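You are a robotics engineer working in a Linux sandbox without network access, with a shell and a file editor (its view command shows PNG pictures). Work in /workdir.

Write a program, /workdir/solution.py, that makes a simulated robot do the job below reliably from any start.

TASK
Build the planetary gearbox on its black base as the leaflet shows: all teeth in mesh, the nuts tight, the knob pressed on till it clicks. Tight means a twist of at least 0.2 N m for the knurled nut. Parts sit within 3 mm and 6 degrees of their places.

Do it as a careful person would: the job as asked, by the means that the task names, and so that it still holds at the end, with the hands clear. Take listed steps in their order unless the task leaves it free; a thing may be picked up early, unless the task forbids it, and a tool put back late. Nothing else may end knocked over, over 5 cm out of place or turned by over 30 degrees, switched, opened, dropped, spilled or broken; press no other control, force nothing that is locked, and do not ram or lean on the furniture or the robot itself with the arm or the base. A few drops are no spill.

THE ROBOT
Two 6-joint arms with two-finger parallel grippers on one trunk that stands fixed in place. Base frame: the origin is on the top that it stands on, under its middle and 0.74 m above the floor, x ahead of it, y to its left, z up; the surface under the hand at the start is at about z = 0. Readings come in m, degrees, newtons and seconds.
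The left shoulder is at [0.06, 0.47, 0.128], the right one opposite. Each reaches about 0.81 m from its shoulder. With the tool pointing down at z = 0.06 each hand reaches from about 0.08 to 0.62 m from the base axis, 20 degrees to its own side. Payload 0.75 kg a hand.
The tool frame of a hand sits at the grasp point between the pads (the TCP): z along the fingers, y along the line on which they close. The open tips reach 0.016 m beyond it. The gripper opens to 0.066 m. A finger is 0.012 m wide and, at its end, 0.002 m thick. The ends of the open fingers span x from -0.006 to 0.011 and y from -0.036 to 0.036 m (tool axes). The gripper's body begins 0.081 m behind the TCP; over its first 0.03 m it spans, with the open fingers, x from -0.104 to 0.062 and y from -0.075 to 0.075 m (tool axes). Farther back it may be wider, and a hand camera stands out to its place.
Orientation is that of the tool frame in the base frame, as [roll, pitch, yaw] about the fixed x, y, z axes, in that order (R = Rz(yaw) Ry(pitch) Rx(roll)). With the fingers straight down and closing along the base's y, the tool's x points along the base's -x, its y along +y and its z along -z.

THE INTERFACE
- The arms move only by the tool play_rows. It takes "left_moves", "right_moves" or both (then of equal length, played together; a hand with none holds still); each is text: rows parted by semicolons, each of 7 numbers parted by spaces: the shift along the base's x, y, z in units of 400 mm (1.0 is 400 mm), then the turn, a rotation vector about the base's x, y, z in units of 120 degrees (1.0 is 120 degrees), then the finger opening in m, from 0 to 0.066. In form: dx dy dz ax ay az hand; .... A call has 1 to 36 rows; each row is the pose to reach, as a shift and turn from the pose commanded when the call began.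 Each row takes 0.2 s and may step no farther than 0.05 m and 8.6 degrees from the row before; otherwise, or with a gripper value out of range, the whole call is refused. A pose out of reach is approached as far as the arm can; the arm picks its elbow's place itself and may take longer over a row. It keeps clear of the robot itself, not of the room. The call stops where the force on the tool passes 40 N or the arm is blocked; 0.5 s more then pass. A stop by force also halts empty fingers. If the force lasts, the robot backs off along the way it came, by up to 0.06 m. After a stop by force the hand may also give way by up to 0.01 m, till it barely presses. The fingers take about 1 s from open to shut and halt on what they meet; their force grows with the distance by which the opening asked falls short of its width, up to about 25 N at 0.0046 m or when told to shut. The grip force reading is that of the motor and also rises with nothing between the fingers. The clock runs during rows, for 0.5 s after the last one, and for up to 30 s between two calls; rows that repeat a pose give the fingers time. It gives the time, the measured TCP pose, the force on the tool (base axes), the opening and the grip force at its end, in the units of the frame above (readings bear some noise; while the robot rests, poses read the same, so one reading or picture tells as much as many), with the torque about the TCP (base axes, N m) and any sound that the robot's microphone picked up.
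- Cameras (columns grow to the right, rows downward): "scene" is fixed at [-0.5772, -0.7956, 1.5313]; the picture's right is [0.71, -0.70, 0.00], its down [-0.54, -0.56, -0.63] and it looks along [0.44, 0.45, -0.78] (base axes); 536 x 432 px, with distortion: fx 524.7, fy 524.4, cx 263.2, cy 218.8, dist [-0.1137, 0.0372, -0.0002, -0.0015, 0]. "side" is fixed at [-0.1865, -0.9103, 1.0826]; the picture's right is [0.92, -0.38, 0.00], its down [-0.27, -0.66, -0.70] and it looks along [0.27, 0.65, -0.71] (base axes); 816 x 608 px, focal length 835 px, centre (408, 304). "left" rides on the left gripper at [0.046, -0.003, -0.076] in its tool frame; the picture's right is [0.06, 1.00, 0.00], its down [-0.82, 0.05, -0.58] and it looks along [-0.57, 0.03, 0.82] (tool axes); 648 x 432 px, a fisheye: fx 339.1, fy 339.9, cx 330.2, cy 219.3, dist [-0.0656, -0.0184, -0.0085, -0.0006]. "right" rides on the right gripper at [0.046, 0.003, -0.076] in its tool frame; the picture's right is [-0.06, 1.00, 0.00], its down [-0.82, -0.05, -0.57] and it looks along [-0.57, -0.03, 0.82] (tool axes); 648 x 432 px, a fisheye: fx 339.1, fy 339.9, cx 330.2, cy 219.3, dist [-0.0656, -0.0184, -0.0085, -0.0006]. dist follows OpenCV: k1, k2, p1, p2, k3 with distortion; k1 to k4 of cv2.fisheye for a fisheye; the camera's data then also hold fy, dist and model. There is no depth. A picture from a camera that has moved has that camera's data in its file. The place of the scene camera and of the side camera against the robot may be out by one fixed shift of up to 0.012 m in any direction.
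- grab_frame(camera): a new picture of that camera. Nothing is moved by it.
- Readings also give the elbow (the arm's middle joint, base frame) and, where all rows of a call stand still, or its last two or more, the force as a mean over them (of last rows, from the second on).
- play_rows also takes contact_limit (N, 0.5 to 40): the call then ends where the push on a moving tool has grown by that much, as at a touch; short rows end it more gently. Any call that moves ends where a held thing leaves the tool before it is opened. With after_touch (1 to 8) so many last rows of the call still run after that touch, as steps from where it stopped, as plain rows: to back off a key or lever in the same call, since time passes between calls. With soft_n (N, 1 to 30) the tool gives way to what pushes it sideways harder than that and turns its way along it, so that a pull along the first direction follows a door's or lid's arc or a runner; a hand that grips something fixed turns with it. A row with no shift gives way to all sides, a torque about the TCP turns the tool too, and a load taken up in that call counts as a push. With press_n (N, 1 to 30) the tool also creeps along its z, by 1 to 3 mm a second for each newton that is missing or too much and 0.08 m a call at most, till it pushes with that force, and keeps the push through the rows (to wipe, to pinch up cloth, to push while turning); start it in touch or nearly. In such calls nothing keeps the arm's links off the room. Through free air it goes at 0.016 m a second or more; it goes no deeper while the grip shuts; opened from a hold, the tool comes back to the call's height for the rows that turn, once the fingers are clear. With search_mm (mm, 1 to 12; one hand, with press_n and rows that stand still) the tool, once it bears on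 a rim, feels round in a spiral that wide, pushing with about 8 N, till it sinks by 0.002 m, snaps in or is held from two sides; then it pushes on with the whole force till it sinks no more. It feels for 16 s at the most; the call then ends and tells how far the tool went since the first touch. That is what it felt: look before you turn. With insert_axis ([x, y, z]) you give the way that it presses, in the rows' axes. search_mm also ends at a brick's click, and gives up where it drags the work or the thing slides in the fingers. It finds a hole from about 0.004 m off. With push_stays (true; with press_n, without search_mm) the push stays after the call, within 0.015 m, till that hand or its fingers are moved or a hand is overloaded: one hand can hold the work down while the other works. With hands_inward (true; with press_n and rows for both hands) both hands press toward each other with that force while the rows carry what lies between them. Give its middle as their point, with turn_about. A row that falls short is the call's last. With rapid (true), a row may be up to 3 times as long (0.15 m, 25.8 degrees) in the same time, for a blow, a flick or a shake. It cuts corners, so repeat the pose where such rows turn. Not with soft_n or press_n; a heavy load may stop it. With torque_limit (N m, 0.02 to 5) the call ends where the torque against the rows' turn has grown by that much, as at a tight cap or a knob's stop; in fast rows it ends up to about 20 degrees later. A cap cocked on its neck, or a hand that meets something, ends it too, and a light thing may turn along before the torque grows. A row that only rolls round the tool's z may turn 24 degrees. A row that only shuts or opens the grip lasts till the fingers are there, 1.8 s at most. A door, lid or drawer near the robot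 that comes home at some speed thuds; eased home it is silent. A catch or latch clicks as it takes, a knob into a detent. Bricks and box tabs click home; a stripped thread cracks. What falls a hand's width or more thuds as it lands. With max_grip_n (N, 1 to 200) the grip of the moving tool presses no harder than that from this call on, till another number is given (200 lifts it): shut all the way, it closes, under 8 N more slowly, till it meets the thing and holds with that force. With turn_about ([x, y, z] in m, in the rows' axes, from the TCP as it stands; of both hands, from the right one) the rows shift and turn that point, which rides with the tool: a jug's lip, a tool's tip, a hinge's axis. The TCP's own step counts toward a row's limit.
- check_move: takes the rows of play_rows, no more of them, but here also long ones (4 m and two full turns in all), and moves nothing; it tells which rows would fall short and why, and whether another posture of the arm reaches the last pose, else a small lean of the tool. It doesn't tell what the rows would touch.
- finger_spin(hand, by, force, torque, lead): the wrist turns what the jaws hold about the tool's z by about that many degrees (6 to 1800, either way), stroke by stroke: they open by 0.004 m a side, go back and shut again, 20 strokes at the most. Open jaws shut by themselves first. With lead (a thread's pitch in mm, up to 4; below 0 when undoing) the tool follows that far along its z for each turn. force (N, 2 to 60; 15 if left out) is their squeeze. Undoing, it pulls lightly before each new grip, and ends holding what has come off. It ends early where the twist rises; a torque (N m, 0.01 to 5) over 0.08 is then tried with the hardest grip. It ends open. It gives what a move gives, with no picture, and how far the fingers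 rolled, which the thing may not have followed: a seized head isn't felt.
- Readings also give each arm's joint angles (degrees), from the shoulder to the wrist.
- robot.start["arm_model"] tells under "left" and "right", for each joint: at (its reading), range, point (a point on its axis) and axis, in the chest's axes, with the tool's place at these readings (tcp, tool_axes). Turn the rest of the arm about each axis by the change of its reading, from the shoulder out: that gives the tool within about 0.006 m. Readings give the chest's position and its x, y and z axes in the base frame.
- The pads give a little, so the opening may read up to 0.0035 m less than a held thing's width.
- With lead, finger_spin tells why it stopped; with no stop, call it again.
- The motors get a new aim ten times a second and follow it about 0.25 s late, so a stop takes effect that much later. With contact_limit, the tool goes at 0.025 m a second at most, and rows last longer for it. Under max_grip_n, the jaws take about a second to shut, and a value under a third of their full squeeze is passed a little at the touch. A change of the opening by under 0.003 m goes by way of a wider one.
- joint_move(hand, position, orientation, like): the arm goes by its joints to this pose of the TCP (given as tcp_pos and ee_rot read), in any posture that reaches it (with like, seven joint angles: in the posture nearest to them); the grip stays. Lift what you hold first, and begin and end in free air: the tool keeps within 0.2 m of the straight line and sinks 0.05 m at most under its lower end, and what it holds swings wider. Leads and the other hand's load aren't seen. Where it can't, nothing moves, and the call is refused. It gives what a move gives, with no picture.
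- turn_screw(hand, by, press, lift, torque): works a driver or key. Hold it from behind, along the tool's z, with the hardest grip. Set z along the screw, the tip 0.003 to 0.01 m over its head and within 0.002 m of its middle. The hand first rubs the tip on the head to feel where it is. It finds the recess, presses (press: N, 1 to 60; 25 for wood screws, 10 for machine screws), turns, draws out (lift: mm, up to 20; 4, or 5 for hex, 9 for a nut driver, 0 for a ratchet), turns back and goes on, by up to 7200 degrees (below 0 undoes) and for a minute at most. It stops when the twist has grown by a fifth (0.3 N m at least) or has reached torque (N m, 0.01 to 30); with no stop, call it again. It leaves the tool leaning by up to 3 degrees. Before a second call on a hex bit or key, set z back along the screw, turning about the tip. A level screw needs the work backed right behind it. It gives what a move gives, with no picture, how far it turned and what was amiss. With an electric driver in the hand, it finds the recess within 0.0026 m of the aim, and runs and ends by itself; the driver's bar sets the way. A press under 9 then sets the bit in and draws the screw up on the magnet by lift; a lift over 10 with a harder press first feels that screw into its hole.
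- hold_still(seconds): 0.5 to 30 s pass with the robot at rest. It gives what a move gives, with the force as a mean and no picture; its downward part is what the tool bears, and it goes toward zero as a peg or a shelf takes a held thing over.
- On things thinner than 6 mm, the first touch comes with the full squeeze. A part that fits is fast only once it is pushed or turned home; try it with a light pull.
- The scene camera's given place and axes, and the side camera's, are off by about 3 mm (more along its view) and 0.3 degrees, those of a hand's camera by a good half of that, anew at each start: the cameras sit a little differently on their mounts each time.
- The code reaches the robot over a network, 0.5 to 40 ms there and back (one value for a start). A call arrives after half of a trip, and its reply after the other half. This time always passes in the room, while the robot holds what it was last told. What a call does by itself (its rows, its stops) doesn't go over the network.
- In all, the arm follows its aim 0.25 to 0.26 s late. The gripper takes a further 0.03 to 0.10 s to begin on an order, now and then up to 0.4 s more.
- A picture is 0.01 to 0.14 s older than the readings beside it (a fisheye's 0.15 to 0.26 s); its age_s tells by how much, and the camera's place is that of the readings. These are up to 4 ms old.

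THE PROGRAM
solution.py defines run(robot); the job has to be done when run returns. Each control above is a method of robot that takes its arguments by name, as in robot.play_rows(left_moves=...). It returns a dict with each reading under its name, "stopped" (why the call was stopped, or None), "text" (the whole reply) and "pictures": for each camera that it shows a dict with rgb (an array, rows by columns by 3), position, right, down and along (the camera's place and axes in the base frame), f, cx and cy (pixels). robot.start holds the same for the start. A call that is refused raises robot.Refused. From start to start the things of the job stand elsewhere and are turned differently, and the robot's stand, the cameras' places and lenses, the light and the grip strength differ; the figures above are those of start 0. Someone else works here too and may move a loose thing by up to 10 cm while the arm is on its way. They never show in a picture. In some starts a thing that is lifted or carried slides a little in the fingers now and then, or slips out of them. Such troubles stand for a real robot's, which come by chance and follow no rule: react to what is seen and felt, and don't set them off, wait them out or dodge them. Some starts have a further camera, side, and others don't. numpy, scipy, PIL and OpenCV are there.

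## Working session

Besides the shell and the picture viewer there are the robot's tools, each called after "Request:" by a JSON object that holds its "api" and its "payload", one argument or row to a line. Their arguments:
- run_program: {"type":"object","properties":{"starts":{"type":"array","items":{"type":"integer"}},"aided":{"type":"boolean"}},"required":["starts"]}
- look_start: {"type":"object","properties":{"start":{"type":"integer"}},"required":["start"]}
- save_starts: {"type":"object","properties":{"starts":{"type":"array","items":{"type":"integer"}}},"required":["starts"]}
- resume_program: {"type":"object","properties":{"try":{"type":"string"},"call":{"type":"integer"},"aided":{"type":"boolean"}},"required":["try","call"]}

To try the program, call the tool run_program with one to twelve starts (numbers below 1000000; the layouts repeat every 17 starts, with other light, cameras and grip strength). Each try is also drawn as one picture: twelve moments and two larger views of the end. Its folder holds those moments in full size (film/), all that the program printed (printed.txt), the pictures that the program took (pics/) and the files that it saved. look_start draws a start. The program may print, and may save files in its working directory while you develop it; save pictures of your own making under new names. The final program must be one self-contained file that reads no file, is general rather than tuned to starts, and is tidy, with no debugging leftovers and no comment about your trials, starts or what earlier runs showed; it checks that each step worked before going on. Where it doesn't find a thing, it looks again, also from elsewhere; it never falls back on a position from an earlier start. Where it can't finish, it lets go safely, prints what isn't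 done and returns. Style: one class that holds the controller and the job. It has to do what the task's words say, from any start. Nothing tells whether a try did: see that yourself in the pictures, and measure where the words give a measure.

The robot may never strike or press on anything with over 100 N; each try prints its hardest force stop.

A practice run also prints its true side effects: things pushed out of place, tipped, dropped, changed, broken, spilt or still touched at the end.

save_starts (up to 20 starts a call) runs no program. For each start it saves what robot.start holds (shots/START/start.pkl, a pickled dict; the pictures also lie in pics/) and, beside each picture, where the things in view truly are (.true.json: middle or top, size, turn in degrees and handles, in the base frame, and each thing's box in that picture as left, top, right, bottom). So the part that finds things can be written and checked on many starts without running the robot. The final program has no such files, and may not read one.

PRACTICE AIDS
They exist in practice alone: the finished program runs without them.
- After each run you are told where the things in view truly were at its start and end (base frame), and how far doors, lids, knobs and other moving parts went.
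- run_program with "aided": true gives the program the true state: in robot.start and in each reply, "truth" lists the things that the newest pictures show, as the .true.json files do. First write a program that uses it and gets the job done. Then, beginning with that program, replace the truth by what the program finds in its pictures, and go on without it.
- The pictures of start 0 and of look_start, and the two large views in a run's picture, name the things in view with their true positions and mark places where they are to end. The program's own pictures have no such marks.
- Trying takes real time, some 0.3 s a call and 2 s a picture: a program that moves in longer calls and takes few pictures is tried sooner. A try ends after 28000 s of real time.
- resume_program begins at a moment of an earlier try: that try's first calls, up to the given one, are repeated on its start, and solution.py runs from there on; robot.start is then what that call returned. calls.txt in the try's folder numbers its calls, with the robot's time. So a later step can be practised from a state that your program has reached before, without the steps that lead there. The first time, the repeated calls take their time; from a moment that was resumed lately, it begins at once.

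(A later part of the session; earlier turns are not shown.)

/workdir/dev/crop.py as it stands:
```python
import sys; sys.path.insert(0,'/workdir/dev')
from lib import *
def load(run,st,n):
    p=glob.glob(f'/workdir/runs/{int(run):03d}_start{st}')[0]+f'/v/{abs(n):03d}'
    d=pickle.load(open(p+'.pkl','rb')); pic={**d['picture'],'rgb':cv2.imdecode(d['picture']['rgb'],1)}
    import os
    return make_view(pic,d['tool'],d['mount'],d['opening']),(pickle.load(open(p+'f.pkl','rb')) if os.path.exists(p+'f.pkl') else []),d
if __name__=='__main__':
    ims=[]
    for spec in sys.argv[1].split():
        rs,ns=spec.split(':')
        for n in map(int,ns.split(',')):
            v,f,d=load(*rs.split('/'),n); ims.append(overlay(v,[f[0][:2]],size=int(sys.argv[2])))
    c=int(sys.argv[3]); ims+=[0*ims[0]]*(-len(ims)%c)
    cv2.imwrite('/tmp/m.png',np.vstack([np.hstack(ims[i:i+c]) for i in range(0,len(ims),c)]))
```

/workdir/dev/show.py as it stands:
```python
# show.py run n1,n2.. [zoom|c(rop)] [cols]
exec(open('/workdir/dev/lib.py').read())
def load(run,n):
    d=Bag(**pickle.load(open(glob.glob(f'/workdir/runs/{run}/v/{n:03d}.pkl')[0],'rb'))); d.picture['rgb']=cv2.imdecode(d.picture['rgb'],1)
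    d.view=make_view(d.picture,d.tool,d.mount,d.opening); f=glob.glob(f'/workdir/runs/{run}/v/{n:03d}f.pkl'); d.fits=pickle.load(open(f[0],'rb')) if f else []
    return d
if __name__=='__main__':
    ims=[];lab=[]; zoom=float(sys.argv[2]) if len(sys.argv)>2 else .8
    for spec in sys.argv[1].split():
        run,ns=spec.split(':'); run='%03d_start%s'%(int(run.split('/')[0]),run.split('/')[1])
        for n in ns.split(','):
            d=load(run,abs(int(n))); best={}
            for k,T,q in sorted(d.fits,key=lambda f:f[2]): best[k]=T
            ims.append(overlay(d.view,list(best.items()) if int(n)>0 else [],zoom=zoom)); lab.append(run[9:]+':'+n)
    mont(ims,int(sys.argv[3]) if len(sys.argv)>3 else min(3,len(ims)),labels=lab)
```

View /tmp/m.png

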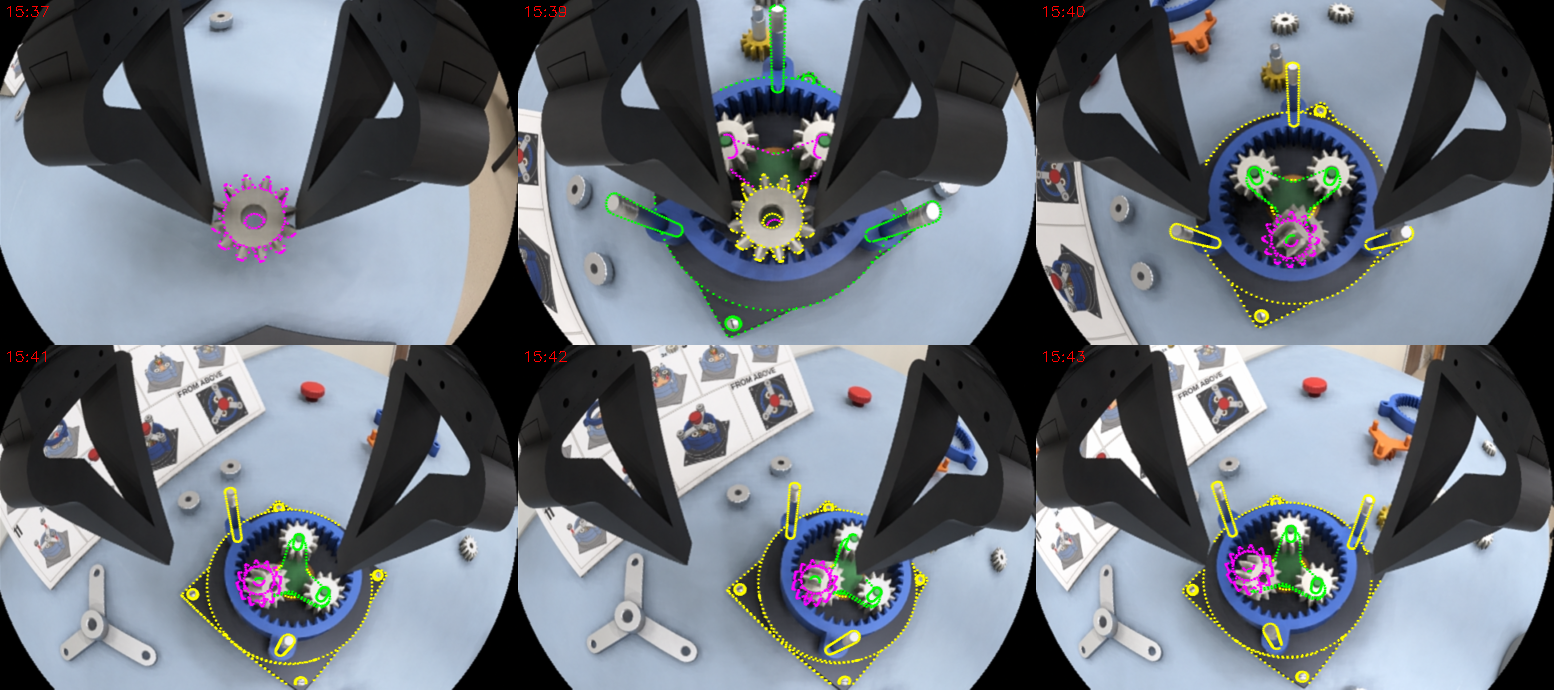

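```bash
cd /workdir && awk '/fit_part t=421 /{p=1} p' runs/023_start34/dev.txt | head -75 | cut -c1-160
```

```text
 fit_part t=421 c=314 planet
  =plan left cost 9 from [100.4 153.2] lean 8 q [-81   2 130  -3  39  16] tilt0 True
  pick t=421 c=314 left planet
   =sight_loose #51 q0.60/434 [2.9 -0.3 0.8]r[0.0 0.0 0.3] z0.8 tilt0
   =sight_loose #52 q0.59/536 [0.6 1.1 0.4]r[0.0 0.0 -0.0] z1.2 tilt0
   =settle[2] [-0.3 0.2 0.9]r[-0.4 -0.1 -0.1]
   =fingers[1] 23.0 -> 32.4 19.7N [-0.0 0.1 -0.0]
   =sight_held #53 q0.52/408 [-0.7 -0.0 0.3]r[-0.0 -0.4 0.0] gap 32.4
  =carry_over[1] [-74  41  42   1  87 -19]
  insert t=443 c=329 left planet
   =sight_held #54 q0.58/460 [0.2 0.0 -0.1]r[-0.0 0.3 0.3] gap 32.4
   =sight_rotor #54 q0.69/433 [-0.7 -0.7 17.5]r[0.0 0.0 177.3]
   =sight_stack #54 q0.57/1079 [2.3 1.7 -1.1]r[0.9 -0.4 -0.2] part [9.3 -29.9 127.2] tilt 1.7
   =sight_held #55 q0.56/441 [0.1 -0.0 -0.1]r[-0.0 0.2 -0.1] gap 32.4
   =sight_rotor #55 q0.62/739 [-0.5 -0.8 17.5]r[0.0 0.0 177.2]
   =sight_stack #55 q0.54/1144 [0.4 0.6 0.2]r[0.1 0.0 0.1] part [14.0 -26.4 63.5] tilt 0.2
   lower t=450 c=336 left
    . [-0.0 0.7 22.6] p [-0.2 -0.7 -0.6] F [-0.3 -0.7 3.3]
    . [0.1 -0.3 19.4] p [-0.2 0.5 -2.0] F [0.9 -2.9 3.8]
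    . [-0.1 -0.0 15.7] p [-0.1 0.6 -0.1] F [5.6 -20.6 4.0]
    . [0.5 -0.5 15.6] p [-0.3 0.5 -3.6] F [-0.4 0.5 7.8]
    . [0.9 -1.0 15.4] p [-1.0 0.6 -2.9] F [-4.6 18.9 2.8]
    . [0.6 -1.0 15.4] p [-1.8 1.4 -2.6] F [4.9 -15.4 7.8]
    . [0.3 -1.0 15.5] p [-2.7 2.7 -4.9] F [3.3 -9.1 3.6]
    . [-0.1 -0.7 15.4] p [-0.9 1.1 -2.4] F [-3.1 11.0 4.1]
    . [0.2 -0.7 15.3] p [-0.5 0.3 -5.1] F [0.3 1.1 9.2]
    . [0.4 -0.8 15.4] p [0.3 1.8 -2.3] F [1.6 -8.9 3.1]
    . [0.6 -0.0 15.3] p [-0.4 1.7 -2.4] F [5.5 -21.2 6.2]
    . [1.1 0.1 15.2] p [-1.1 3.8 -7.3] F [-0.1 0.4 8.6]
    . [0.6 1.0 15.1] p [-2.5 1.2 -4.9] F [-3.9 15.3 4.0]
    . [0.6 -0.9 14.8] p [-1.5 0.4 -4.6] F [0.8 -1.5 8.9]
    . [-0.0 -0.1 15.0] p [-0.5 1.7 -0.3] F [5.4 -19.5 5.0]
    . [0.2 0.3 14.8] p [-1.1 3.3 -4.0] F [5.3 -19.6 13.2]
    . [-0.2 0.8 14.8] p [-1.0 1.3 -4.9] F [-4.2 17.6 3.4]
    . [0.8 0.2 14.9] p [0.1 1.8 -5.1] F [-5.3 17.5 2.9]
    . [0.3 0.4 14.9] p [-2.0 2.2 -3.8] F [6.0 -19.6 5.3]
    . [-0.4 -0.7 14.9] p [-0.0 -0.0 0.0] F [0.2 -1.3 0.9]
   =sight_held #56 q0.64/518 [0.1 -0.1 -0.7]r[-0.9 2.0 -0.1] gap 32.2
   =sight_rotor #56 q0.46/630 [-0.3 -0.6 17.5]r[0.0 0.0 175.4]
   =sight_stack #56 q0.56/1175 [0.1 -0.5 -0.1]r[0.2 -0.3 -0.0] part [12.6 -26.6 53.0] tilt 2.1
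   =sight_held #57 q0.59/471 [-0.0 0.0 0.1]r[-0.0 0.0 -0.1] gap 32.2
   =sight_rotor #57 q0.48/646 [-0.2 -0.7 17.5]r[0.0 0.0 175.3]
   =sight_stack #57 q0.57/1184 [-0.3 0.1 0.1]r[0.0 0.2 -0.0] part [12.5 -26.4 57.3] tilt 2.1
   lower t=479 c=361 left
    . [-0.3 -0.2 16.7] p [0.2 0.2 0.7] F [6.2 -20.9 2.1]
    . [-0.1 -0.5 16.4] p [0.3 0.6 -1.9] F [5.9 -21.2 2.1]
    . [0.6 -0.5 15.6] p [-0.3 1.0 -4.1] F [-1.7 7.3 4.0]
    . [0.4 -0.4 15.6] p [-1.1 0.7 -3.7] F [2.7 -11.5 9.0]
    . [-0.1 -0.1 15.8] p [-0.1 0.4 -5.2] F [-4.8 17.1 0.5]
    . [0.9 -0.0 16.8] p [-0.3 1.1 -4.2] F [1.5 -12.0 0.8]
    . [0.0 -0.8 15.9] p [-1.5 1.6 -3.9] F [7.0 -19.5 2.4]
    . [0.3 -0.3 16.0] p [-0.0 0.5 -2.7] F [-2.3 5.6 2.7]
    . [0.4 -0.7 15.9] p [0.8 -0.1 -4.2] F [-5.4 19.1 1.2]
    . [0.1 -0.0 15.9] p [-0.0 1.0 -3.2] F [5.8 -21.8 3.1]
    . [0.0 1.4 16.1] p [-0.2 -0.1 0.0] F [5.6 -17.6 3.4]
    . [-1.1 1.4 16.3] p [0.2 0.1 -2.5] F [-3.6 16.3 -1.7]
    . [-0.9 1.2 16.1] p [0.8 0.4 -4.8] F [-2.6 8.7 3.4]
    . [1.0 -0.8 16.0] p [-0.7 -0.5 -3.2] F [-6.3 21.4 1.0]
    . [0.9 -0.9 15.9] p [-2.4 -1.3 -2.5] F [-2.4 13.0 3.0]
    . [1.1 -0.7 15.6] p [-3.6 -1.8 -4.7] F [2.1 -6.4 14.3]
    . [0.5 -1.1 16.0] p [-1.7 -0.6 -1.3] F [2.9 -6.6 1.3]
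    . [0.7 -0.9 16.1] p [-0.1 0.3 -3.3] F [-2.7 7.9 2.4]
    . [0.7 0.6 16.2] p [0.8 0.5 -4.1] F [-5.6 18.0 -0.9]
    . [0.3 0.3 15.9] p [-1.2 0.8 -3.0] F [4.4 -14.1 1.6]
    . [0.1 0.9 16.0] p [0.0 0.0 0.0] F [-0.2 0.8 -3.8]
   =sight_held #58 q0.65/522 [-0.0 0.0 0.0]r[0.0 0.6 0.1] gap 32.2
   =sight_rotor #58 q0.63/874 [-0.3 -0.5 17.5]r[0.0 0.0 175.6]
   =sight_stack #58 q0.56/1141 [0.1 -0.1 -0.0]r[0.1 -0.2 0.3] part [12.5 -26.5 53.4] tilt 0.6
   =sight_held #59 q0.61/491 [-0.0 -0.0 0.0]r[0.0 0.2 0.0] gap 32.2
   =sight_rotor #59 q0.57/746 [-0.1 -0.7 17.5]r[0.0 0.0 175.7]
   =sight_stack #59 q0.55/1147 [-0.1 -0.1 0.1]r[0.1 -0.0 -0.1] part [12.0 -25.6 59.4] tilt 1.1
   lower t=510 c=387 left
    . [0.4 -1.4 21.5] p [-0.5 1.4 -2.0] F [5.0 -21.6 0.9]
    . [-0.6 0.1 19.7] p [0.0 0.0 0.0] F [3.0 -10.3 -2.9]
    . [-0.7 -0.5 19.6] p [0.9 0.1 -2.9] F [-1.5 3.3 0.3]
```

```bash
cd /workdir && python dev/crop.py "23/34:50,55,56,59,92" 400 3; cat > dev/tr.py <<'E'
import pickle,sys,glob
rs,ns=sys.argv[1].split(':'); r,s=rs.split('/')
for n in map(int,ns.split(',')):
    d=pickle.load(open(f'/workdir/runs/{int(r):03d}_start{s}/v/{n:03d}.pkl','rb'))
    print(n,' '.join('%s%s y%.0f t%.0f'%(x['name'][:2],[round(1e3*c) for c in x['centre']],x['yaw'],x['tilt']) for x in d['truth'] if x['centre'][2]>float(sys.argv[3] if len(sys.argv)>3 else .03) and any(k in x['name'] for k in sys.argv[2].split(','))))
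E
python dev/tr.py 23/34:43,50,54,55,56,58,59,92 planet,carrier,ring; grep -n "=inspect" runs/023_start34/dev.txt
```

```text
43 ou[191, -49, 35] y177 t0 pl[168, -48, 45] y-130 t0 pl[220, -61, 48] y134 t52 ri[207, -50, 42] y-90 t0
50 ou[190, -50, 35] y177 t0 pl[214, -25, 45] y111 t0 pl[168, -49, 45] y-132 t0 pl[220, -61, 47] y139 t45 ri[208, -50, 42] y-90 t0
54 ou[190, -50, 35] y177 t0 pl[208, -79, 135] y171 t1 pl[214, -25, 45] y111 t0 pl[168, -49, 45] y-132 t0 pl[220, -61, 47] y139 t45 ri[208, -50, 42] y-90 t0
55 ou[190, -50, 35] y177 t0 pl[213, -76, 71] y170 t1 pl[214, -25, 45] y110 t0 pl[168, -49, 45] y-132 t0 pl[221, -59, 43] y143 t19 ri[208, -50, 42] y-90 t0
56 ou[191, -50, 35] y175 t0 pl[211, -77, 60] y172 t3 pl[215, -26, 45] y118 t0 pl[169, -48, 45] y-128 t0 pl[225, -58, 45] y141 t3 ri[208, -50, 42] y-90 t0
58 ou[190, -50, 35] y176 t0 pl[211, -77, 61] y175 t1 pl[215, -26, 45] y115 t0 pl[168, -48, 45] y-127 t0 pl[226, -58, 43] y139 t6 ri[208, -50, 42] y-90 t0
59 ou[190, -50, 35] y176 t0 pl[211, -76, 67] y175 t2 pl[215, -26, 45] y115 t0 pl[168, -48, 45] y-127 t0 pl[226, -59, 42] y136 t14 ri[208, -50, 42] y-90 t0
92 ou[190, -48, 35] y173 t0 pl[210, -77, 49] y-151 t4 pl[216, -25, 45] y118 t2 pl[168, -46, 45] y-122 t0 pl[227, -53, 42] y120 t11 ri[208, -50, 42] y-90 t0
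28:  =inspect[2] #7 q0.76/321 [0.1 -0.0 0.4]r[0.0 0.4 0.1]
54:  =inspect[2] #14 q0.66/472 [-0.0 -0.1 1.4]r[0.4 0.1 0.0]
108:  =inspect[2] #27 q0.63/1185 [-0.1 -0.0 0.1]r[-0.2 0.0 0.0]
137:  =inspect[11] #35 q0.25/122 [-0.0 0.1 20.2]r[-0.7 -0.3 12.7]
168:  =inspect[2] #43 q0.73/368 [-0.1 -0.1 1.5]r[0.9 0.3 -1.2]
200:  =inspect[2] #50 q0.71/394 [-0.1 -0.4 0.8]r[1.4 0.1 0.1]
570:  =inspect[2] #89 q0.69/421 [0.1 -0.2 8.3]r[0.1 -0.2 -1.4]
587:  =inspect[2] #92 q0.64/377 [0.0 -0.2 3.9]r[-0.8 -0.3 0.8]
618:  =inspect[2] #99 q0.56/479 [-0.0 -0.0 -0.2]r[-1.0 0.4 0.0]
657:  =inspect[2] #106 q0.55/1025 [-0.1 0.3 0.4]r[0.5 0.3 -0.1]
688:  =inspect[2] #113 q0.71/411 [-0.4 -0.2 1.9]r[0.5 -1.6 7.0]
720:  =inspect[2] #120 q0.73/420 [-0.0 0.1 2.0]r[-0.7 0.1 0.5]
```

View /tmp/m.png

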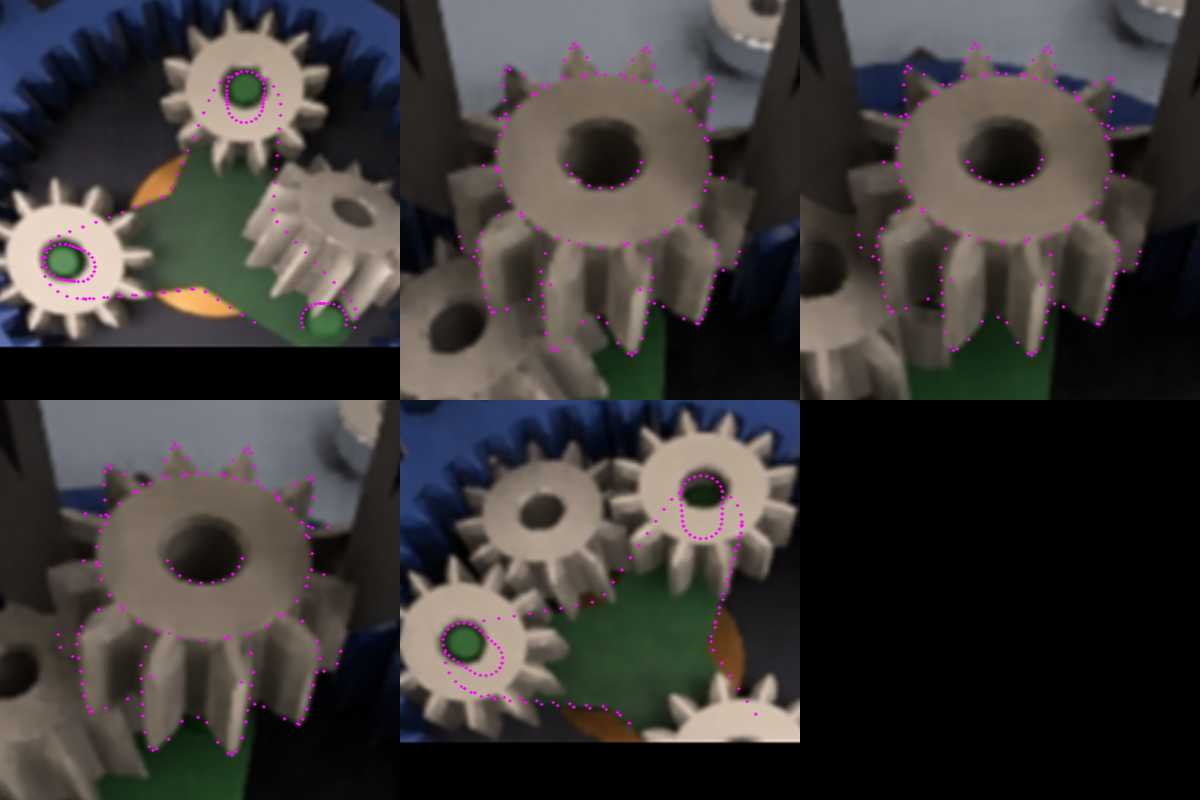

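```bash
cd /workdir && sed -n 109,124p runs/023_start34/dev.txt | cut -c1-160; echo; awk '/fit_part t=438 /{p=1} p' runs/023_start38/dev.txt | grep -v '^ *\. ' | head -36 | cut -c1-160;  grep -n "=inspect" runs/023_start38/dev.txt
```

```text
 fit_part t=280 c=207 planet
  =plan right cost 5 from [221.3 -233.3] lean 0 q [ 55   1 130   0  47  -5] tilt0 True
  pick t=280 c=207 right planet
   =sight_loose #28 q0.62/442 [-1.6 -0.0 1.0]r[0.0 0.0 0.1] z1.0 tilt0
   =sight_loose #29 q0.62/561 [-0.4 -0.1 0.8]r[0.0 0.0 0.1] z1.8 tilt0
   =settle[2] [0.8 0.1 -0.1]r[0.2 -0.4 0.1]
   =fingers[1] 23.0 -> 32.1 19.5N [-0.5 -0.2 0.2]
   =sight_held #30 q0.43/334 [-0.4 0.0 0.1]r[0.0 -0.7 -0.1] gap 32.1
  =carry_over[1] [ 68  14  88   0  77 -50]
  insert t=303 c=222 right planet
   =sight_held #31 q0.64/494 [0.4 0.0 -1.1]r[0.3 -0.9 -0.0] gap 32.1
   =sight_rotor #31 q0.46/110 [0.4 0.3 17.5]r[-0.0 -0.0 -179.4]
   =sight_stack #31 q0.56/1504 [-0.2 0.3 -0.2]r[0.3 -0.0 -0.0] part [14.4 -24.6 112.3] tilt 0.4
   !! play_rows 308.3 stopped in row 6 (right hand): the held thing left the tool
   !!INT settle 308.3 the planet is not between the fingers
  inspect t=313 c=229 right planet

 fit_part t=438 c=345 planet
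  =plan left cost 13 from [133.7 160.9] lean -16 q [-76  16 110   0  68   2] tilt0 True
  pick t=438 c=345 left planet
   =sight_loose #55 q0.72/479 [-1.0 -0.1 -0.0]r[0.0 -0.0 -0.3] z-0.1 tilt0
   =sight_loose #56 q0.71/631 [-0.1 0.3 -0.2]r[0.0 0.0 -0.1] z-0.2 tilt0
   =settle [0.1 -0.8 0.1]r[-0.4 0.1 0.1]
   =fingers[1] 23.0 -> 32.1 30.0N [0.4 0.3 -0.2]
   =sight_held #57 q0.48/376 [-0.3 0.0 0.1]r[-0.0 -0.6 -0.1] gap 32.1
  =carry_over[2] [ -52   40   47  -13   83 -124]
  insert t=459 c=358 left planet
   =sight_held #58 q0.65/506 [-0.0 0.0 -0.2]r[0.0 0.1 0.0] gap 32.1
   =sight_rotor #58 q0.69/406 [-0.4 -0.5 37.0]r[0.0 0.0 -51.4]
   =sight_stack #58 q0.59/1235 [0.3 -0.5 0.3]r[-0.2 0.1 0.1] part [10.0 27.7 115.2] tilt 0.3
   =sight_held #59 q0.68/535 [0.1 -0.0 -0.2]r[0.0 -0.1 0.0] gap 32.1
   =sight_rotor #59 q0.70/477 [-0.4 -0.4 37.0]r[0.0 0.0 -51.3]
   =sight_stack #59 q0.58/1174 [-0.1 0.2 0.2]r[-0.1 -0.1 -0.1] part [10.4 27.0 87.0] tilt 0.2
   lower t=466 c=366 left
   =sight_held #60 q0.65/505 [0.0 0.0 0.0]r[0.0 -0.1 -0.0] gap 32.1
   =sight_rotor #60 q0.72/498 [0.3 0.2 37.0]r[0.0 0.0 -50.4]
   =sight_stack #60 q0.54/977 [-0.5 0.1 0.1]r[-0.1 -0.4 0.0] part [10.6 28.2 63.5] tilt 0.8
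  =insert[17] True
  inspect t=486 c=378 left planet
   =sight_rotor #61 q0.42/488 [-0.0 0.9 37.0]r[0.0 0.0 -50.5]
   =sight_stack #61 q0.30/676 [0.5 0.0 -0.7]r[1.0 0.3 0.4]
   =sight_seated[2] #61 q0.25/130 [0.0 0.1 -2.1]r[-0.2 0.1 6.2]
   !! play_rows 489.4 stopped in row 5 (left hand): the force on the tool passed its limit at 40 N
   =sight_rotor #62 q0.26/200 [-0.0 0.9 37.0]r[0.0 0.0 -50.5]
   =sight_stack #62 q0.35/1187 [-0.3 -0.1 1.1]r[-1.0 0.3 -0.5]
   =sight_seated[2] #62 q0.21/93 [-0.0 -0.1 12.1]r[0.2 -0.3 -4.0]
   =sight_rotor #63 q0.27/156 [-0.0 0.9 37.0]r[0.0 0.0 -50.5]
   =sight_stack #63 q0.41/963 [-0.1 -0.2 -0.5]r[0.2 0.1 -0.0]
   =sight_seated[2] #63 q0.22/100 [0.0 0.1 18.0]r[-0.6 -0.0 2.8]
   =sight_rotor #64 q0.25/178 [-0.0 0.9 37.0]r[0.0 0.0 -50.5]
   =sight_stack #64 q0.38/1327 [0.1 0.4 0.2]r[0.3 -0.4 0.2]
   =sight_seated[2] #64 q0.20/86 [-0.0 -0.1 15.9]r[0.7 0.1 1.9]
  =inspect[13] #64 q0.25/130 [0.0 0.1 -2.1]r[-0.2 0.1 6.2]
31:  =inspect[2] #7 q0.86/303 [0.0 0.2 -0.3]r[0.8 0.3 0.1]
60:  =inspect[2] #14 q0.71/489 [-0.2 -0.1 0.5]r[-0.5 0.9 -0.0]
96:  =inspect[2] #20 q0.67/1106 [0.1 0.0 0.4]r[-0.3 -0.2 -0.1]
130:  =inspect[2] #27 q0.73/403 [0.1 -0.4 0.6]r[1.7 -0.0 -0.4]
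162:  =inspect[2] #34 q0.74/372 [0.2 -0.0 1.8]r[0.7 0.3 -0.4]
192:  =inspect[2] #41 q0.66/328 [-0.2 -0.2 0.7]r[0.9 -1.0 0.9]
224:  =inspect[2] #48 q0.62/543 [0.0 -0.0 -0.2]r[0.6 0.1 -0.0]
258:  =inspect[2] #54 q0.63/1062 [-0.1 0.1 0.1]r[0.2 0.1 -0.0]
301:  =inspect[13] #64 q0.25/130 [0.0 0.1 -2.1]r[-0.2 0.1 6.2]
773:  =inspect[2] #122 q0.42/238 [-0.4 0.4 1.4]r[-2.1 -2.1 -5.1]
960:  =inspect[12] #155 q0.39/126 [-0.0 0.0 -0.9]r[0.1 -0.6 -1.7]
```

```bash
cd /workdir && python dev/show.py "23/38:59,60,61,62" 0.8 2;  python dev/tr.py 23/38:59,60,61,62,64 planet,carrier,ring;  awk '/lower t=466 /{p=1} p' runs/023_start38/dev.txt | head -12 | cut -c1-160; sed -n 374,384p runs/023_start38/calls.txt | cut -c1-300
```

```text
59 ou[351, -57, 35] y-65 t0 mi[340, -52, 55] y-171 t0 pl[359, -23, 94] y-122 t0 pl[360, -77, 45] y-34 t0 pl[318, -47, 45] y-6 t0 pl[365, -26, 45] y145 t0 ri[358, -50, 66] y-90 t0 ri[343, -59, 42] y150 t0
60 ou[351, -57, 35] y-65 t0 mi[340, -51, 55] y-171 t0 pl[358, -21, 70] y-123 t0 pl[360, -77, 45] y-34 t0 pl[318, -47, 45] y-5 t0 pl[365, -26, 45] y145 t0 ri[357, -49, 66] y-90 t0 ri[343, -58, 42] y150 t0
61 ou[351, -57, 35] y-65 t0 mi[340, -51, 55] y-171 t0 pl[352, -28, 76] y-125 t47 pl[360, -77, 45] y-34 t0 pl[318, -47, 45] y-4 t0 pl[365, -25, 45] y144 t0 ri[357, -50, 107] y-90 t1 ri[343, -59, 42] y150 t0
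62 ou[351, -57, 35] y-65 t0 mi[340, -51, 55] y-171 t0 pl[352, -28, 76] y-125 t47 pl[360, -77, 45] y-34 t0 pl[318, -47, 45] y-4 t0 pl[365, -25, 45] y144 t0 ri[355, -50, 107] y-92 t8 ri[343, -59, 42] y150 t0
64 ou[351, -57, 35] y-65 t0 mi[340, -51, 55] y-171 t0 pl[352, -28, 76] y-125 t47 pl[360, -77, 45] y-34 t0 pl[318, -47, 45] y-4 t0 pl[365, -25, 45] y144 t0 ri[355, -50, 107] y-92 t8 ri[343, -59, 42] y150 t0
   lower t=466 c=366 left
    . [0.3 -1.4 25.3] p [-0.5 1.1 -3.3] F [11.5 -16.7 2.8]
    . [-0.8 -0.7 21.9] p [0.3 0.2 -0.1] F [12.4 -15.4 2.8]
    . [0.0 -0.3 20.0] p [-0.0 0.1 -1.1] F [2.9 -3.0 4.0]
    . [-0.6 0.4 13.5] p [-0.1 -0.0 1.1] F [5.2 -7.1 4.3]
    . [-0.6 0.6 10.4] p [-0.0 -0.1 -1.1] F [0.0 -0.5 2.5]
    . [-0.7 0.7 4.9] p [0.6 -0.6 2.1] F [-11.4 15.4 -3.0]
    . [-0.8 0.6 4.5] p [0.4 0.2 0.4] F [1.4 -2.9 3.9]
   =sight_held #60 q0.65/505 [0.0 0.0 0.0]r[0.0 -0.1 -0.0] gap 32.1
   =sight_rotor #60 q0.72/498 [0.3 0.2 37.0]r[0.0 0.0 -50.4]
   =sight_stack #60 q0.54/977 [-0.5 0.1 0.1]r[-0.1 -0.4 0.0] part [10.6 28.2 63.5] tilt 0.8
  =insert[17] True
374 475.8 s hold_still
375 475.8 s grab_frame
376 477.7 s play_rows
377 479.6 s play_rows
378 486.2 s play_rows
379 487.2 s hold_still
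380 487.2 s grab_frame
381 489.4 s play_rows
382 493.0 s play_rows
383 496.5 s play_rows
384 497.5 s hold_still
```

View /tmp/m.png

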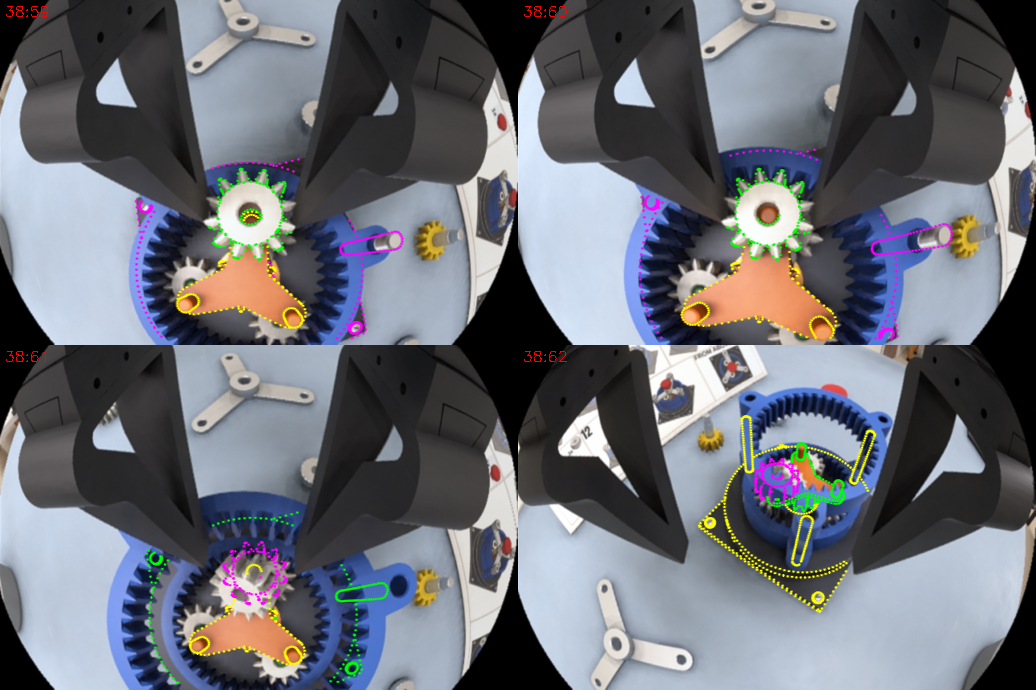

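```bash
cd /workdir && python - <<'E'
import pickle
for n in (60,61,62): print(n,pickle.load(open(f'runs/023_start38/v/{n:03d}.pkl','rb'))['opening'])
E
for f in runs/0{1,2}*/dev.txt; do awk -v f=$f '/^ fit_part/{k=$4} /^ *(pick|insert|lower|let_go|screw|inspect) t=/{c=$1; ct=$2} /=carry_over/{c="over"} /=fingers/{g=$2" "$4} /left the tool/{print substr(f,6,12),k,c,ct,$3,$6,$7}' $f; done; ls -d runs/0{1,2}* | wc -l; grep -l "fit_part.*knob" runs/0{1,2}*/dev.txt | wc -l
```

```text
60 0.0321
61 0.0338
62 0.066
017_start1/d cover pick t=667 688.1 row 8
019_start12/ planet pick t=546 575.9 row 2
019_start15/ nut inspect t=1396 1398.3 row 5
019_start15/ nut inspect t=1436 1450.3 row 25
019_start15/ nut inspect t=1616 1637.5 row 13
019_start15/ nut inspect t=1825 1832.9 row 13
019_start18/ nut inspect t=1282 1295.6 row 4
019_start18/ nut inspect t=1366 1375.0 out of
019_start18/ nut inspect t=1672 1686.5 row 18
019_start18/ nut inspect t=1709 1718.8 row 10
019_start18/ nut inspect t=1734 1743.9 row 14
019_start23/ nut inspect t=1091 1105.1 row 31
021_start1/d planet pick t=585 617.0 | stopped
021_start15/ nut lower t=804 830.4 row 4
023_start15/ planet lower t=326 330.8 row 3
023_start15/ planet let_go t=2458 2468.0 row 9
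023_start15/ planet pick t=2476 2505.4 row 9
023_start34/ planet insert t=303 308.3 row 6
62
16
```

```bash
cd /workdir && cat src/3_vision.py src/5_clearance.py
```

```text
# ---------------------------------------------------------------- fitting drawings to pictures

def fisheye_radius(lens, angle):
    return angle * np.polyval([*lens.dist[::-1], 1], angle ** 2)


def project(lens, points):
    """Pixels of points given in the camera's frame."""
    across = np.hypot(points[..., 0], points[..., 1]) + 1e-12
    angle = np.arctan2(across, points[..., 2])
    radius = fisheye_radius(lens, np.minimum(angle, 1.2)) + np.maximum(angle - 1.2, 0)
    return points[..., :2] * (radius / across)[..., None] * lens.focal + lens.centre


def pixels_of(view, points):
    return project(view.lens, carry(inverse(view.eye), points))


def point_at(view, pixel, height):
    """Where the ray of a pixel meets a level plane."""
    flat = (np.asarray(pixel, float) - view.lens.centre) / view.lens.focal + 1e-12
    angles = np.linspace(0, 1.3, 600)
    angle = np.interp(norm(flat), fisheye_radius(view.lens, angles), angles)
    ray = view.eye[:3, :3] @ np.r_[flat / norm(flat) * np.sin(angle), np.cos(angle)]
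    return view.eye[:3, 3] + ray * (height - view.eye[2, 3]) / min(ray[2], -0.05)


def camera_pose(picture):
    left, _, right = np.linalg.svd(np.array([picture[k] for k in ("right", "down", "along")]).T)
    return pose(left @ right, picture["position"])


def make_view(picture, tool, mount, opening):
    """A hand camera's picture; clear holds each pixel's distance from the fingers and the rim."""
    lens = Bag(focal=np.array([picture["f"], picture["fy"]]), dist=list(picture["dist"])[:4],
               centre=np.array([picture["cx"], picture["cy"]]))
    free = np.zeros(picture["rgb"].shape[:2], "u1")
    cv2.circle(free, tuple(lens.centre.astype(int)), int(0.95 * lens.focal[0]), 1, -1)
    for outline in both_fingers(FINGER_OUTLINE, opening):
        outline = np.linspace(outline, np.roll(outline, -1, 0), 10, axis=1).reshape(-1, 3)
        cv2.fillPoly(free, [project(lens, carry(inverse(mount), outline)).round().astype("i4")], 0)
    free[[0, -1]] = free[:, [0, -1]] = 0
    return Bag(image=cv2.GaussianBlur(picture["rgb"].astype("f4"), (0, 0), 0.7), lens=lens,
               clear=cv2.distanceTransform(free, cv2.DIST_L2, 3), tool=tool, eye=tool @ mount,
               edge_maps=None)


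def lookup(image, pixels):
    column, row = np.moveaxis(np.round(pixels).astype(int), -1, 0)
    return image[np.clip(row, 0, image.shape[0] - 1), np.clip(column, 0, image.shape[1] - 1)]


def hidden_by(shape, points, eye):
    """Which of the points the solid hides from the eye; all in the solid's frame."""
    ray = eye - points
    ray /= norm(ray, axis=1)[:, None]
    a = (ray[:, :2] ** 2).sum(1) + 1e-12
    b = (ray[:, :2] * points[:, :2]).sum(1)
    root = np.sqrt(np.maximum(b * b - a * ((points[:, :2] ** 2).sum(1) - shape.radius ** 2), 0))
    slab = (np.array([[0], [shape.height]]) - points[:, 2]) / (ray[:, 2] + 1e-12)
    enter = np.maximum(np.maximum((-b - root) / a, slab.min(0)), 0)
    leave = np.minimum((-b + root) / a, slab.max(0))
    crossing = leave > enter + 1e-5
    steps = np.linspace(0.03, 0.995, 36) ** 1.5
    way = enter[crossing, None] + (leave - enter)[crossing, None] * steps
    probe = (points[crossing, None] + way[..., None] * ray[crossing, None]).astype("f4")
    index = (probe[..., :2] / shape.cell + (shape.half + 0.5)).astype("i4")
    index = index[..., 1] * len(shape.low) + index[..., 0]
    hidden = np.zeros(len(points), bool)
    hidden[crossing] = ((probe[..., 2] > shape.low.ravel()[index])
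                        & (probe[..., 2] < shape.high.ravel()[index])).any(1)
    return hidden


def edges_in_view(view, bodies, frame, others=(), margin=6):
    """The edges that the view shows of bodies, a list of (kind, pose in the frame).

    others, with poses in the robot's base frame, only hide.
    """
    screens = [(SHAPES[kind], inverse(frame @ at)) for kind, at in bodies]
    screens += [(SHAPES[kind], inverse(at)) for kind, at in others]
    rows = []
    for kind, at in bodies:
        shape = SHAPES[kind]
        sight = carry(inverse(frame @ at), view.eye[:3, 3]) - shape.point
        a, b = shape.normal, shape.other_normal
        facing, other_facing = (sight * a).sum(1) > 0, (sight * b).sum(1) > 0
        sharp = (a * b).sum(1) < 0.1
        keep = np.nonzero((facing != other_facing) | (facing & sharp))[0]
        proud = shape.point[keep] + 0.3 * MM * (a[keep] + b[keep]) * [1, 1, 0] + [0, 0, 0.2 * MM]
        proud = carry(frame @ at, proud)
        shown = lookup(view.clear, pixels_of(view, proud)) > margin
        for screen, into in screens:
            keep, proud = keep[shown], proud[shown]
            shown = ~hidden_by(screen, carry(into, proud), carry(into, view.eye[:3, 3]))
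        keep = keep[shown]
        rows.append(np.c_[carry(at, shape.point[keep]), shape.tangent[keep] @ at[:3, :3].T,
                          shape.length[keep]])
    rows = np.vstack(rows)
    return Bag(point=rows[:, :3], tangent=rows[:, 3:6], length=rows[:, 6])


def draw_edges(view, edges, frame):
    """Pixel, normal in the picture and weight (length in pixels) of each edge sample."""
    pixels = pixels_of(view, carry(frame, edges.point))
    along = (pixels_of(view, carry(frame, edges.point + 1e-5 * edges.tangent)) - pixels) / 1e-5
    scale = norm(along, axis=1) + 1e-9
    return pixels, along[:, ::-1] * [1, -1] / scale[:, None], np.minimum(scale * edges.length, 8)


def nearest_edges(view, pixels, normals, reach):
    """Distance along each normal to the likeliest edge in the picture, and that edge's strength."""
    offsets = np.arange(-reach - 1.5, reach + 1.6, 0.5)
    lines = pixels[:, None] + offsets[:, None] * normals[:, None]
    aside = (normals[:, ::-1] * [1, -1])[:, None]
    profile = sum(cv2.remap(view.image, (lines + k * aside).astype("f4"), None, cv2.INTER_CUBIC,
                            borderMode=cv2.BORDER_REPLICATE) for k in (-1, 0, 1)) / 3
    step = norm(profile[:, 2:] - profile[:, :-2], axis=2) * 100 / (profile[:, 1:-1].mean(2) + 40)
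    before, here, after, offsets = step[:, :-2], step[:, 1:-1], step[:, 2:], offsets[2:-2]
    strength = np.where((here >= before) & (here > after), here ** 2 / (here ** 2 + 64), 0)
    merit = strength * here ** 0.25 * np.exp(-0.5 * (offsets / (0.6 * reach)) ** 2)
    best = np.arange(len(pixels)), merit.argmax(1)
    bend = np.minimum(before[best] - 2 * here[best] + after[best], -1e-6)
    fraction = np.clip(0.25 * (before[best] - after[best]) / bend, -0.5, 0.5)
    return offsets[best[1]] + fraction, strength[best]


def pull_onto_edges(view, edges, frame, prior, spread, reaches):
    """Gauss-Newton steps of a frame toward the picture's edges.

    spread says how far it may stray from the prior: mm along and degrees about its own axes.
    """
    if len(edges.point) < 8:
        return Bag(pose=frame, quality=0.0, support=0.0)
    stiffness = 1 / np.r_[np.array(spread[:3]) * MM, rad(spread[3:])] ** 2
    for reach in reaches:
        pixels, normals, length = draw_edges(view, edges, frame)
        miss, strength = nearest_edges(view, pixels, normals, reach)
        weight = 1.4 * length * strength / (1 + (miss / max(0.35, reach / 4)) ** 2)
        nudged = pixels_of(view, carry(frame, edges.point[:, None] + 1e-6 * np.eye(3)))
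        slope = ((nudged - pixels[:, None]) * normals[:, None]).sum(2) / 1e-6
        slope = np.c_[slope, np.cross(edges.point, slope)]
        step = np.linalg.solve(
            slope.T @ (slope * weight[:, None]) + np.diag(stiffness),
            slope.T @ (weight * miss) + stiffness * twist(np.eye(4), inverse(frame) @ prior))
        frame = frame @ pose(rot_exp(step[3:]), step[:3])
    support = (length * strength * np.exp(-0.5 * (miss / 0.7) ** 2)).sum()
    return Bag(pose=frame, quality=support / (length.sum() + 20), support=support)


def refine(view, bodies, frame, spread, others=(), prior=None):
    prior = frame if prior is None else prior
    for reaches in (8, 6, 5, 4), (3, 3, 2, 2):
        edges = edges_in_view(view, bodies, frame, others)
        found = pull_onto_edges(view, edges, frame, prior, spread, reaches)
        frame = found.pose
    return found


MAP_BORDER = 64


def edge_maps(view):
    """How clearly an edge runs through each pixel, for twelve directions."""
    if view.edge_maps is None:
        scale = (12.5 / (view.image.mean(2) + 40))[..., None]
        gx, gy = cv2.Sobel(view.image, -1, 1, 0) * scale, cv2.Sobel(view.image, -1, 0, 1) * scale
        xx, xy, yy = (gx * gx).sum(2), (gx * gy).sum(2), (gy * gy).sum(2)
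        maps = []
        for c, s in unit(np.arange(12) * pi / 12).astype("f4"):
            energy = c * c * xx + 2 * c * s * xy + s * s * yy
            clarity = energy / (energy + 100) * np.square(np.square(energy / (xx + yy + 1e-3)))
            clarity[view.clear < 4] = 0.1
            clarity = np.pad(cv2.GaussianBlur(clarity, (0, 0), 0.9), MAP_BORDER, constant_values=0.1)
            maps.append((255 * clarity).astype("u1"))
        view.edge_maps = maps
    return view.edge_maps


def slide(view, bodies, frame, reach, others):
    """Score and level shift of the frame that best lay its edges on the picture's."""
    edges = edges_in_view(view, bodies, frame, others)
    if len(edges.point) < 8:
        return 0.0, frame
    few = slice(None, None, max(1, len(edges.point) // 200))
    pixels, normals, length = (column[few] for column in draw_edges(view, edges, frame))
    directions = np.round(np.arctan2(normals[:, 1], normals[:, 0]) * 12 / pi).astype(int) % 12
    reach = min(reach, MAP_BORDER)
    maps, size = edge_maps(view), 2 * reach + 1
    total = np.zeros((size, size), "f4")
    corners = np.round(pixels).astype(int) + MAP_BORDER - reach
    for (x, y), direction, weight in zip(corners, directions, length.astype("f4")):
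        total += weight * maps[direction][y:y + size, x:x + size]
    y, x = np.unravel_index(total.argmax(), total.shape)
    middle = carry(frame, edges.point.mean(0))
    moved = point_at(view, pixels_of(view, middle) + [x - reach, y - reach], middle[2])
    return total[y, x] / (length.sum() + 20), pose(position=moved - middle) @ frame


def search(view, bodies, guesses, reach, spread, others=(), tries=2):
    """The best fit within reach pixels of any of the guessed frames."""
    slid = sorted((slide(view, bodies, guess, reach, others) for guess in guesses),
                  key=lambda entry: -entry[0])
    return max((refine(view, bodies, frame, spread, others) for _, frame in slid[:tries]),
               key=lambda found: found.quality)


def alone(kind):
    return [(kind, np.eye(4))]


def fit_mount(picture, mount, opening):
    """The camera's pose on the hand, from where the picture shows the fingers."""
    view = make_view(picture, np.eye(4), mount, opening)
    rows = []
    for (a, b), count in zip(np.vstack(both_fingers(FINGER_EDGES, opening)), (30, 30, 5) * 2):
        span = norm(b - a)
        rows += [np.r_[a + (b - a) * t, (b - a) / span, span / count]
                 for t in np.linspace(0.1, 0.9, count)]
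    rows = np.array(rows)
    edges = Bag(point=carry(inverse(mount), rows[:, :3]), tangent=rows[:, 3:6] @ mount[:3, :3],
                length=rows[:, 6])
    fits = [pull_onto_edges(view, edges, mount @ pose(position=shift * MM), mount,
                            (2, 2, 3, 0.1, 0.1, 0.1), (14, 12, 10, 8, 6, 4, 3, 2, 2))
            for shift in np.vstack([np.zeros(3), 2 * np.eye(3), -2 * np.eye(3)])]
    found = max(fits, key=lambda fit: fit.quality)
    return Bag(pose=inverse(found.pose @ inverse(mount)) @ mount, quality=found.quality)


# ---------------------------------------------------------------- keeping clear of things

MARGINS = ((0, 400), (1, 60), (2, 20), (4, 6), (8, 2))  # cells of room, and the cost of less
DETOUR, BLOCKED = 170, 300  # costs of putting a part down on the way, and of no way at all


def obstacle_maps(heights, bodies):
    """Height maps of the room and the bodies in it, grown by each of the margins."""
    heights = heights.copy()
    for kind, frame in bodies:
        shape = SHAPES[kind]
        rows, columns = 3 * np.array(np.nonzero(shape.high[::3, ::3] > 0))
        flat = (np.c_[columns, rows] - shape.half) * shape.cell
        for share in 0, 0.5, 1:
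            z = share * shape.high[rows, columns] + (1 - share) * shape.low[rows, columns]
            points = carry(frame, np.c_[flat, z])
            x, y = np.clip(cells_of(points).round(), 0, np.array(heights.T.shape) - 1).astype(int).T
            np.maximum.at(heights, (y, x), points[:, 2].astype("f4"))
    return [cv2.dilate(heights, cv2.getStructuringElement(cv2.MORPH_ELLIPSE, (2 * cells + 1,) * 2))
            + 0.6 * cells * CELL for cells, _ in MARGINS]


def crowding(maps, points):
    """The cost of points being near obstacles; over BLOCKED where they are in one."""
    cells, z = cells_of(points), points[:, 2]
    cost = 400 * (z.min() < MM)
    for heights, (_, price) in zip(maps[::-1], MARGINS[::-1]):
        if not (z < lookup(heights, cells)).any():
            break
        cost += price
    return cost


def tip_crowding(bodies, points):
    """The cost of fingertips being within a few millimetres of the bodies."""
    reach = np.vstack([circle(radius * MM, 8) for radius in (1, 2.5, 4)])
    probes = (points[:, None] + np.c_[reach, np.zeros(len(reach))]).reshape(-1, 3)
    return 0.6 * sum(under_top(kind, frame, probes).sum() for kind, frame in bodies
                     if frame[2, 3] + SHAPES[kind].height > points[:, 2].min())


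def posture_cost(q):
    """The cost of a posture for fine work; over BLOCKED where the arm cannot take it."""
    margin = deg(joint_margin(q))
    stretch = max(0, 48 - deg(q[2]))
    flanks = np.array([(0, 42, -26), (0, -42, -26), (0, 28, -112), (0, -28, -112)]) * MM
    off_shoulder = min(norm(carry(forward(0, q), flanks)[:, :2], axis=1) / MM - [133, 133, 148, 148])
    return (1000 * (margin < 0) + 2 * max(0, 10 - margin) + 0.03 * stretch ** 2
            + 0.4 * max(0, 14 - off_shoulder) ** 2 + 1.5 * abs(q[5]) + 2 * abs(q[3]))
```

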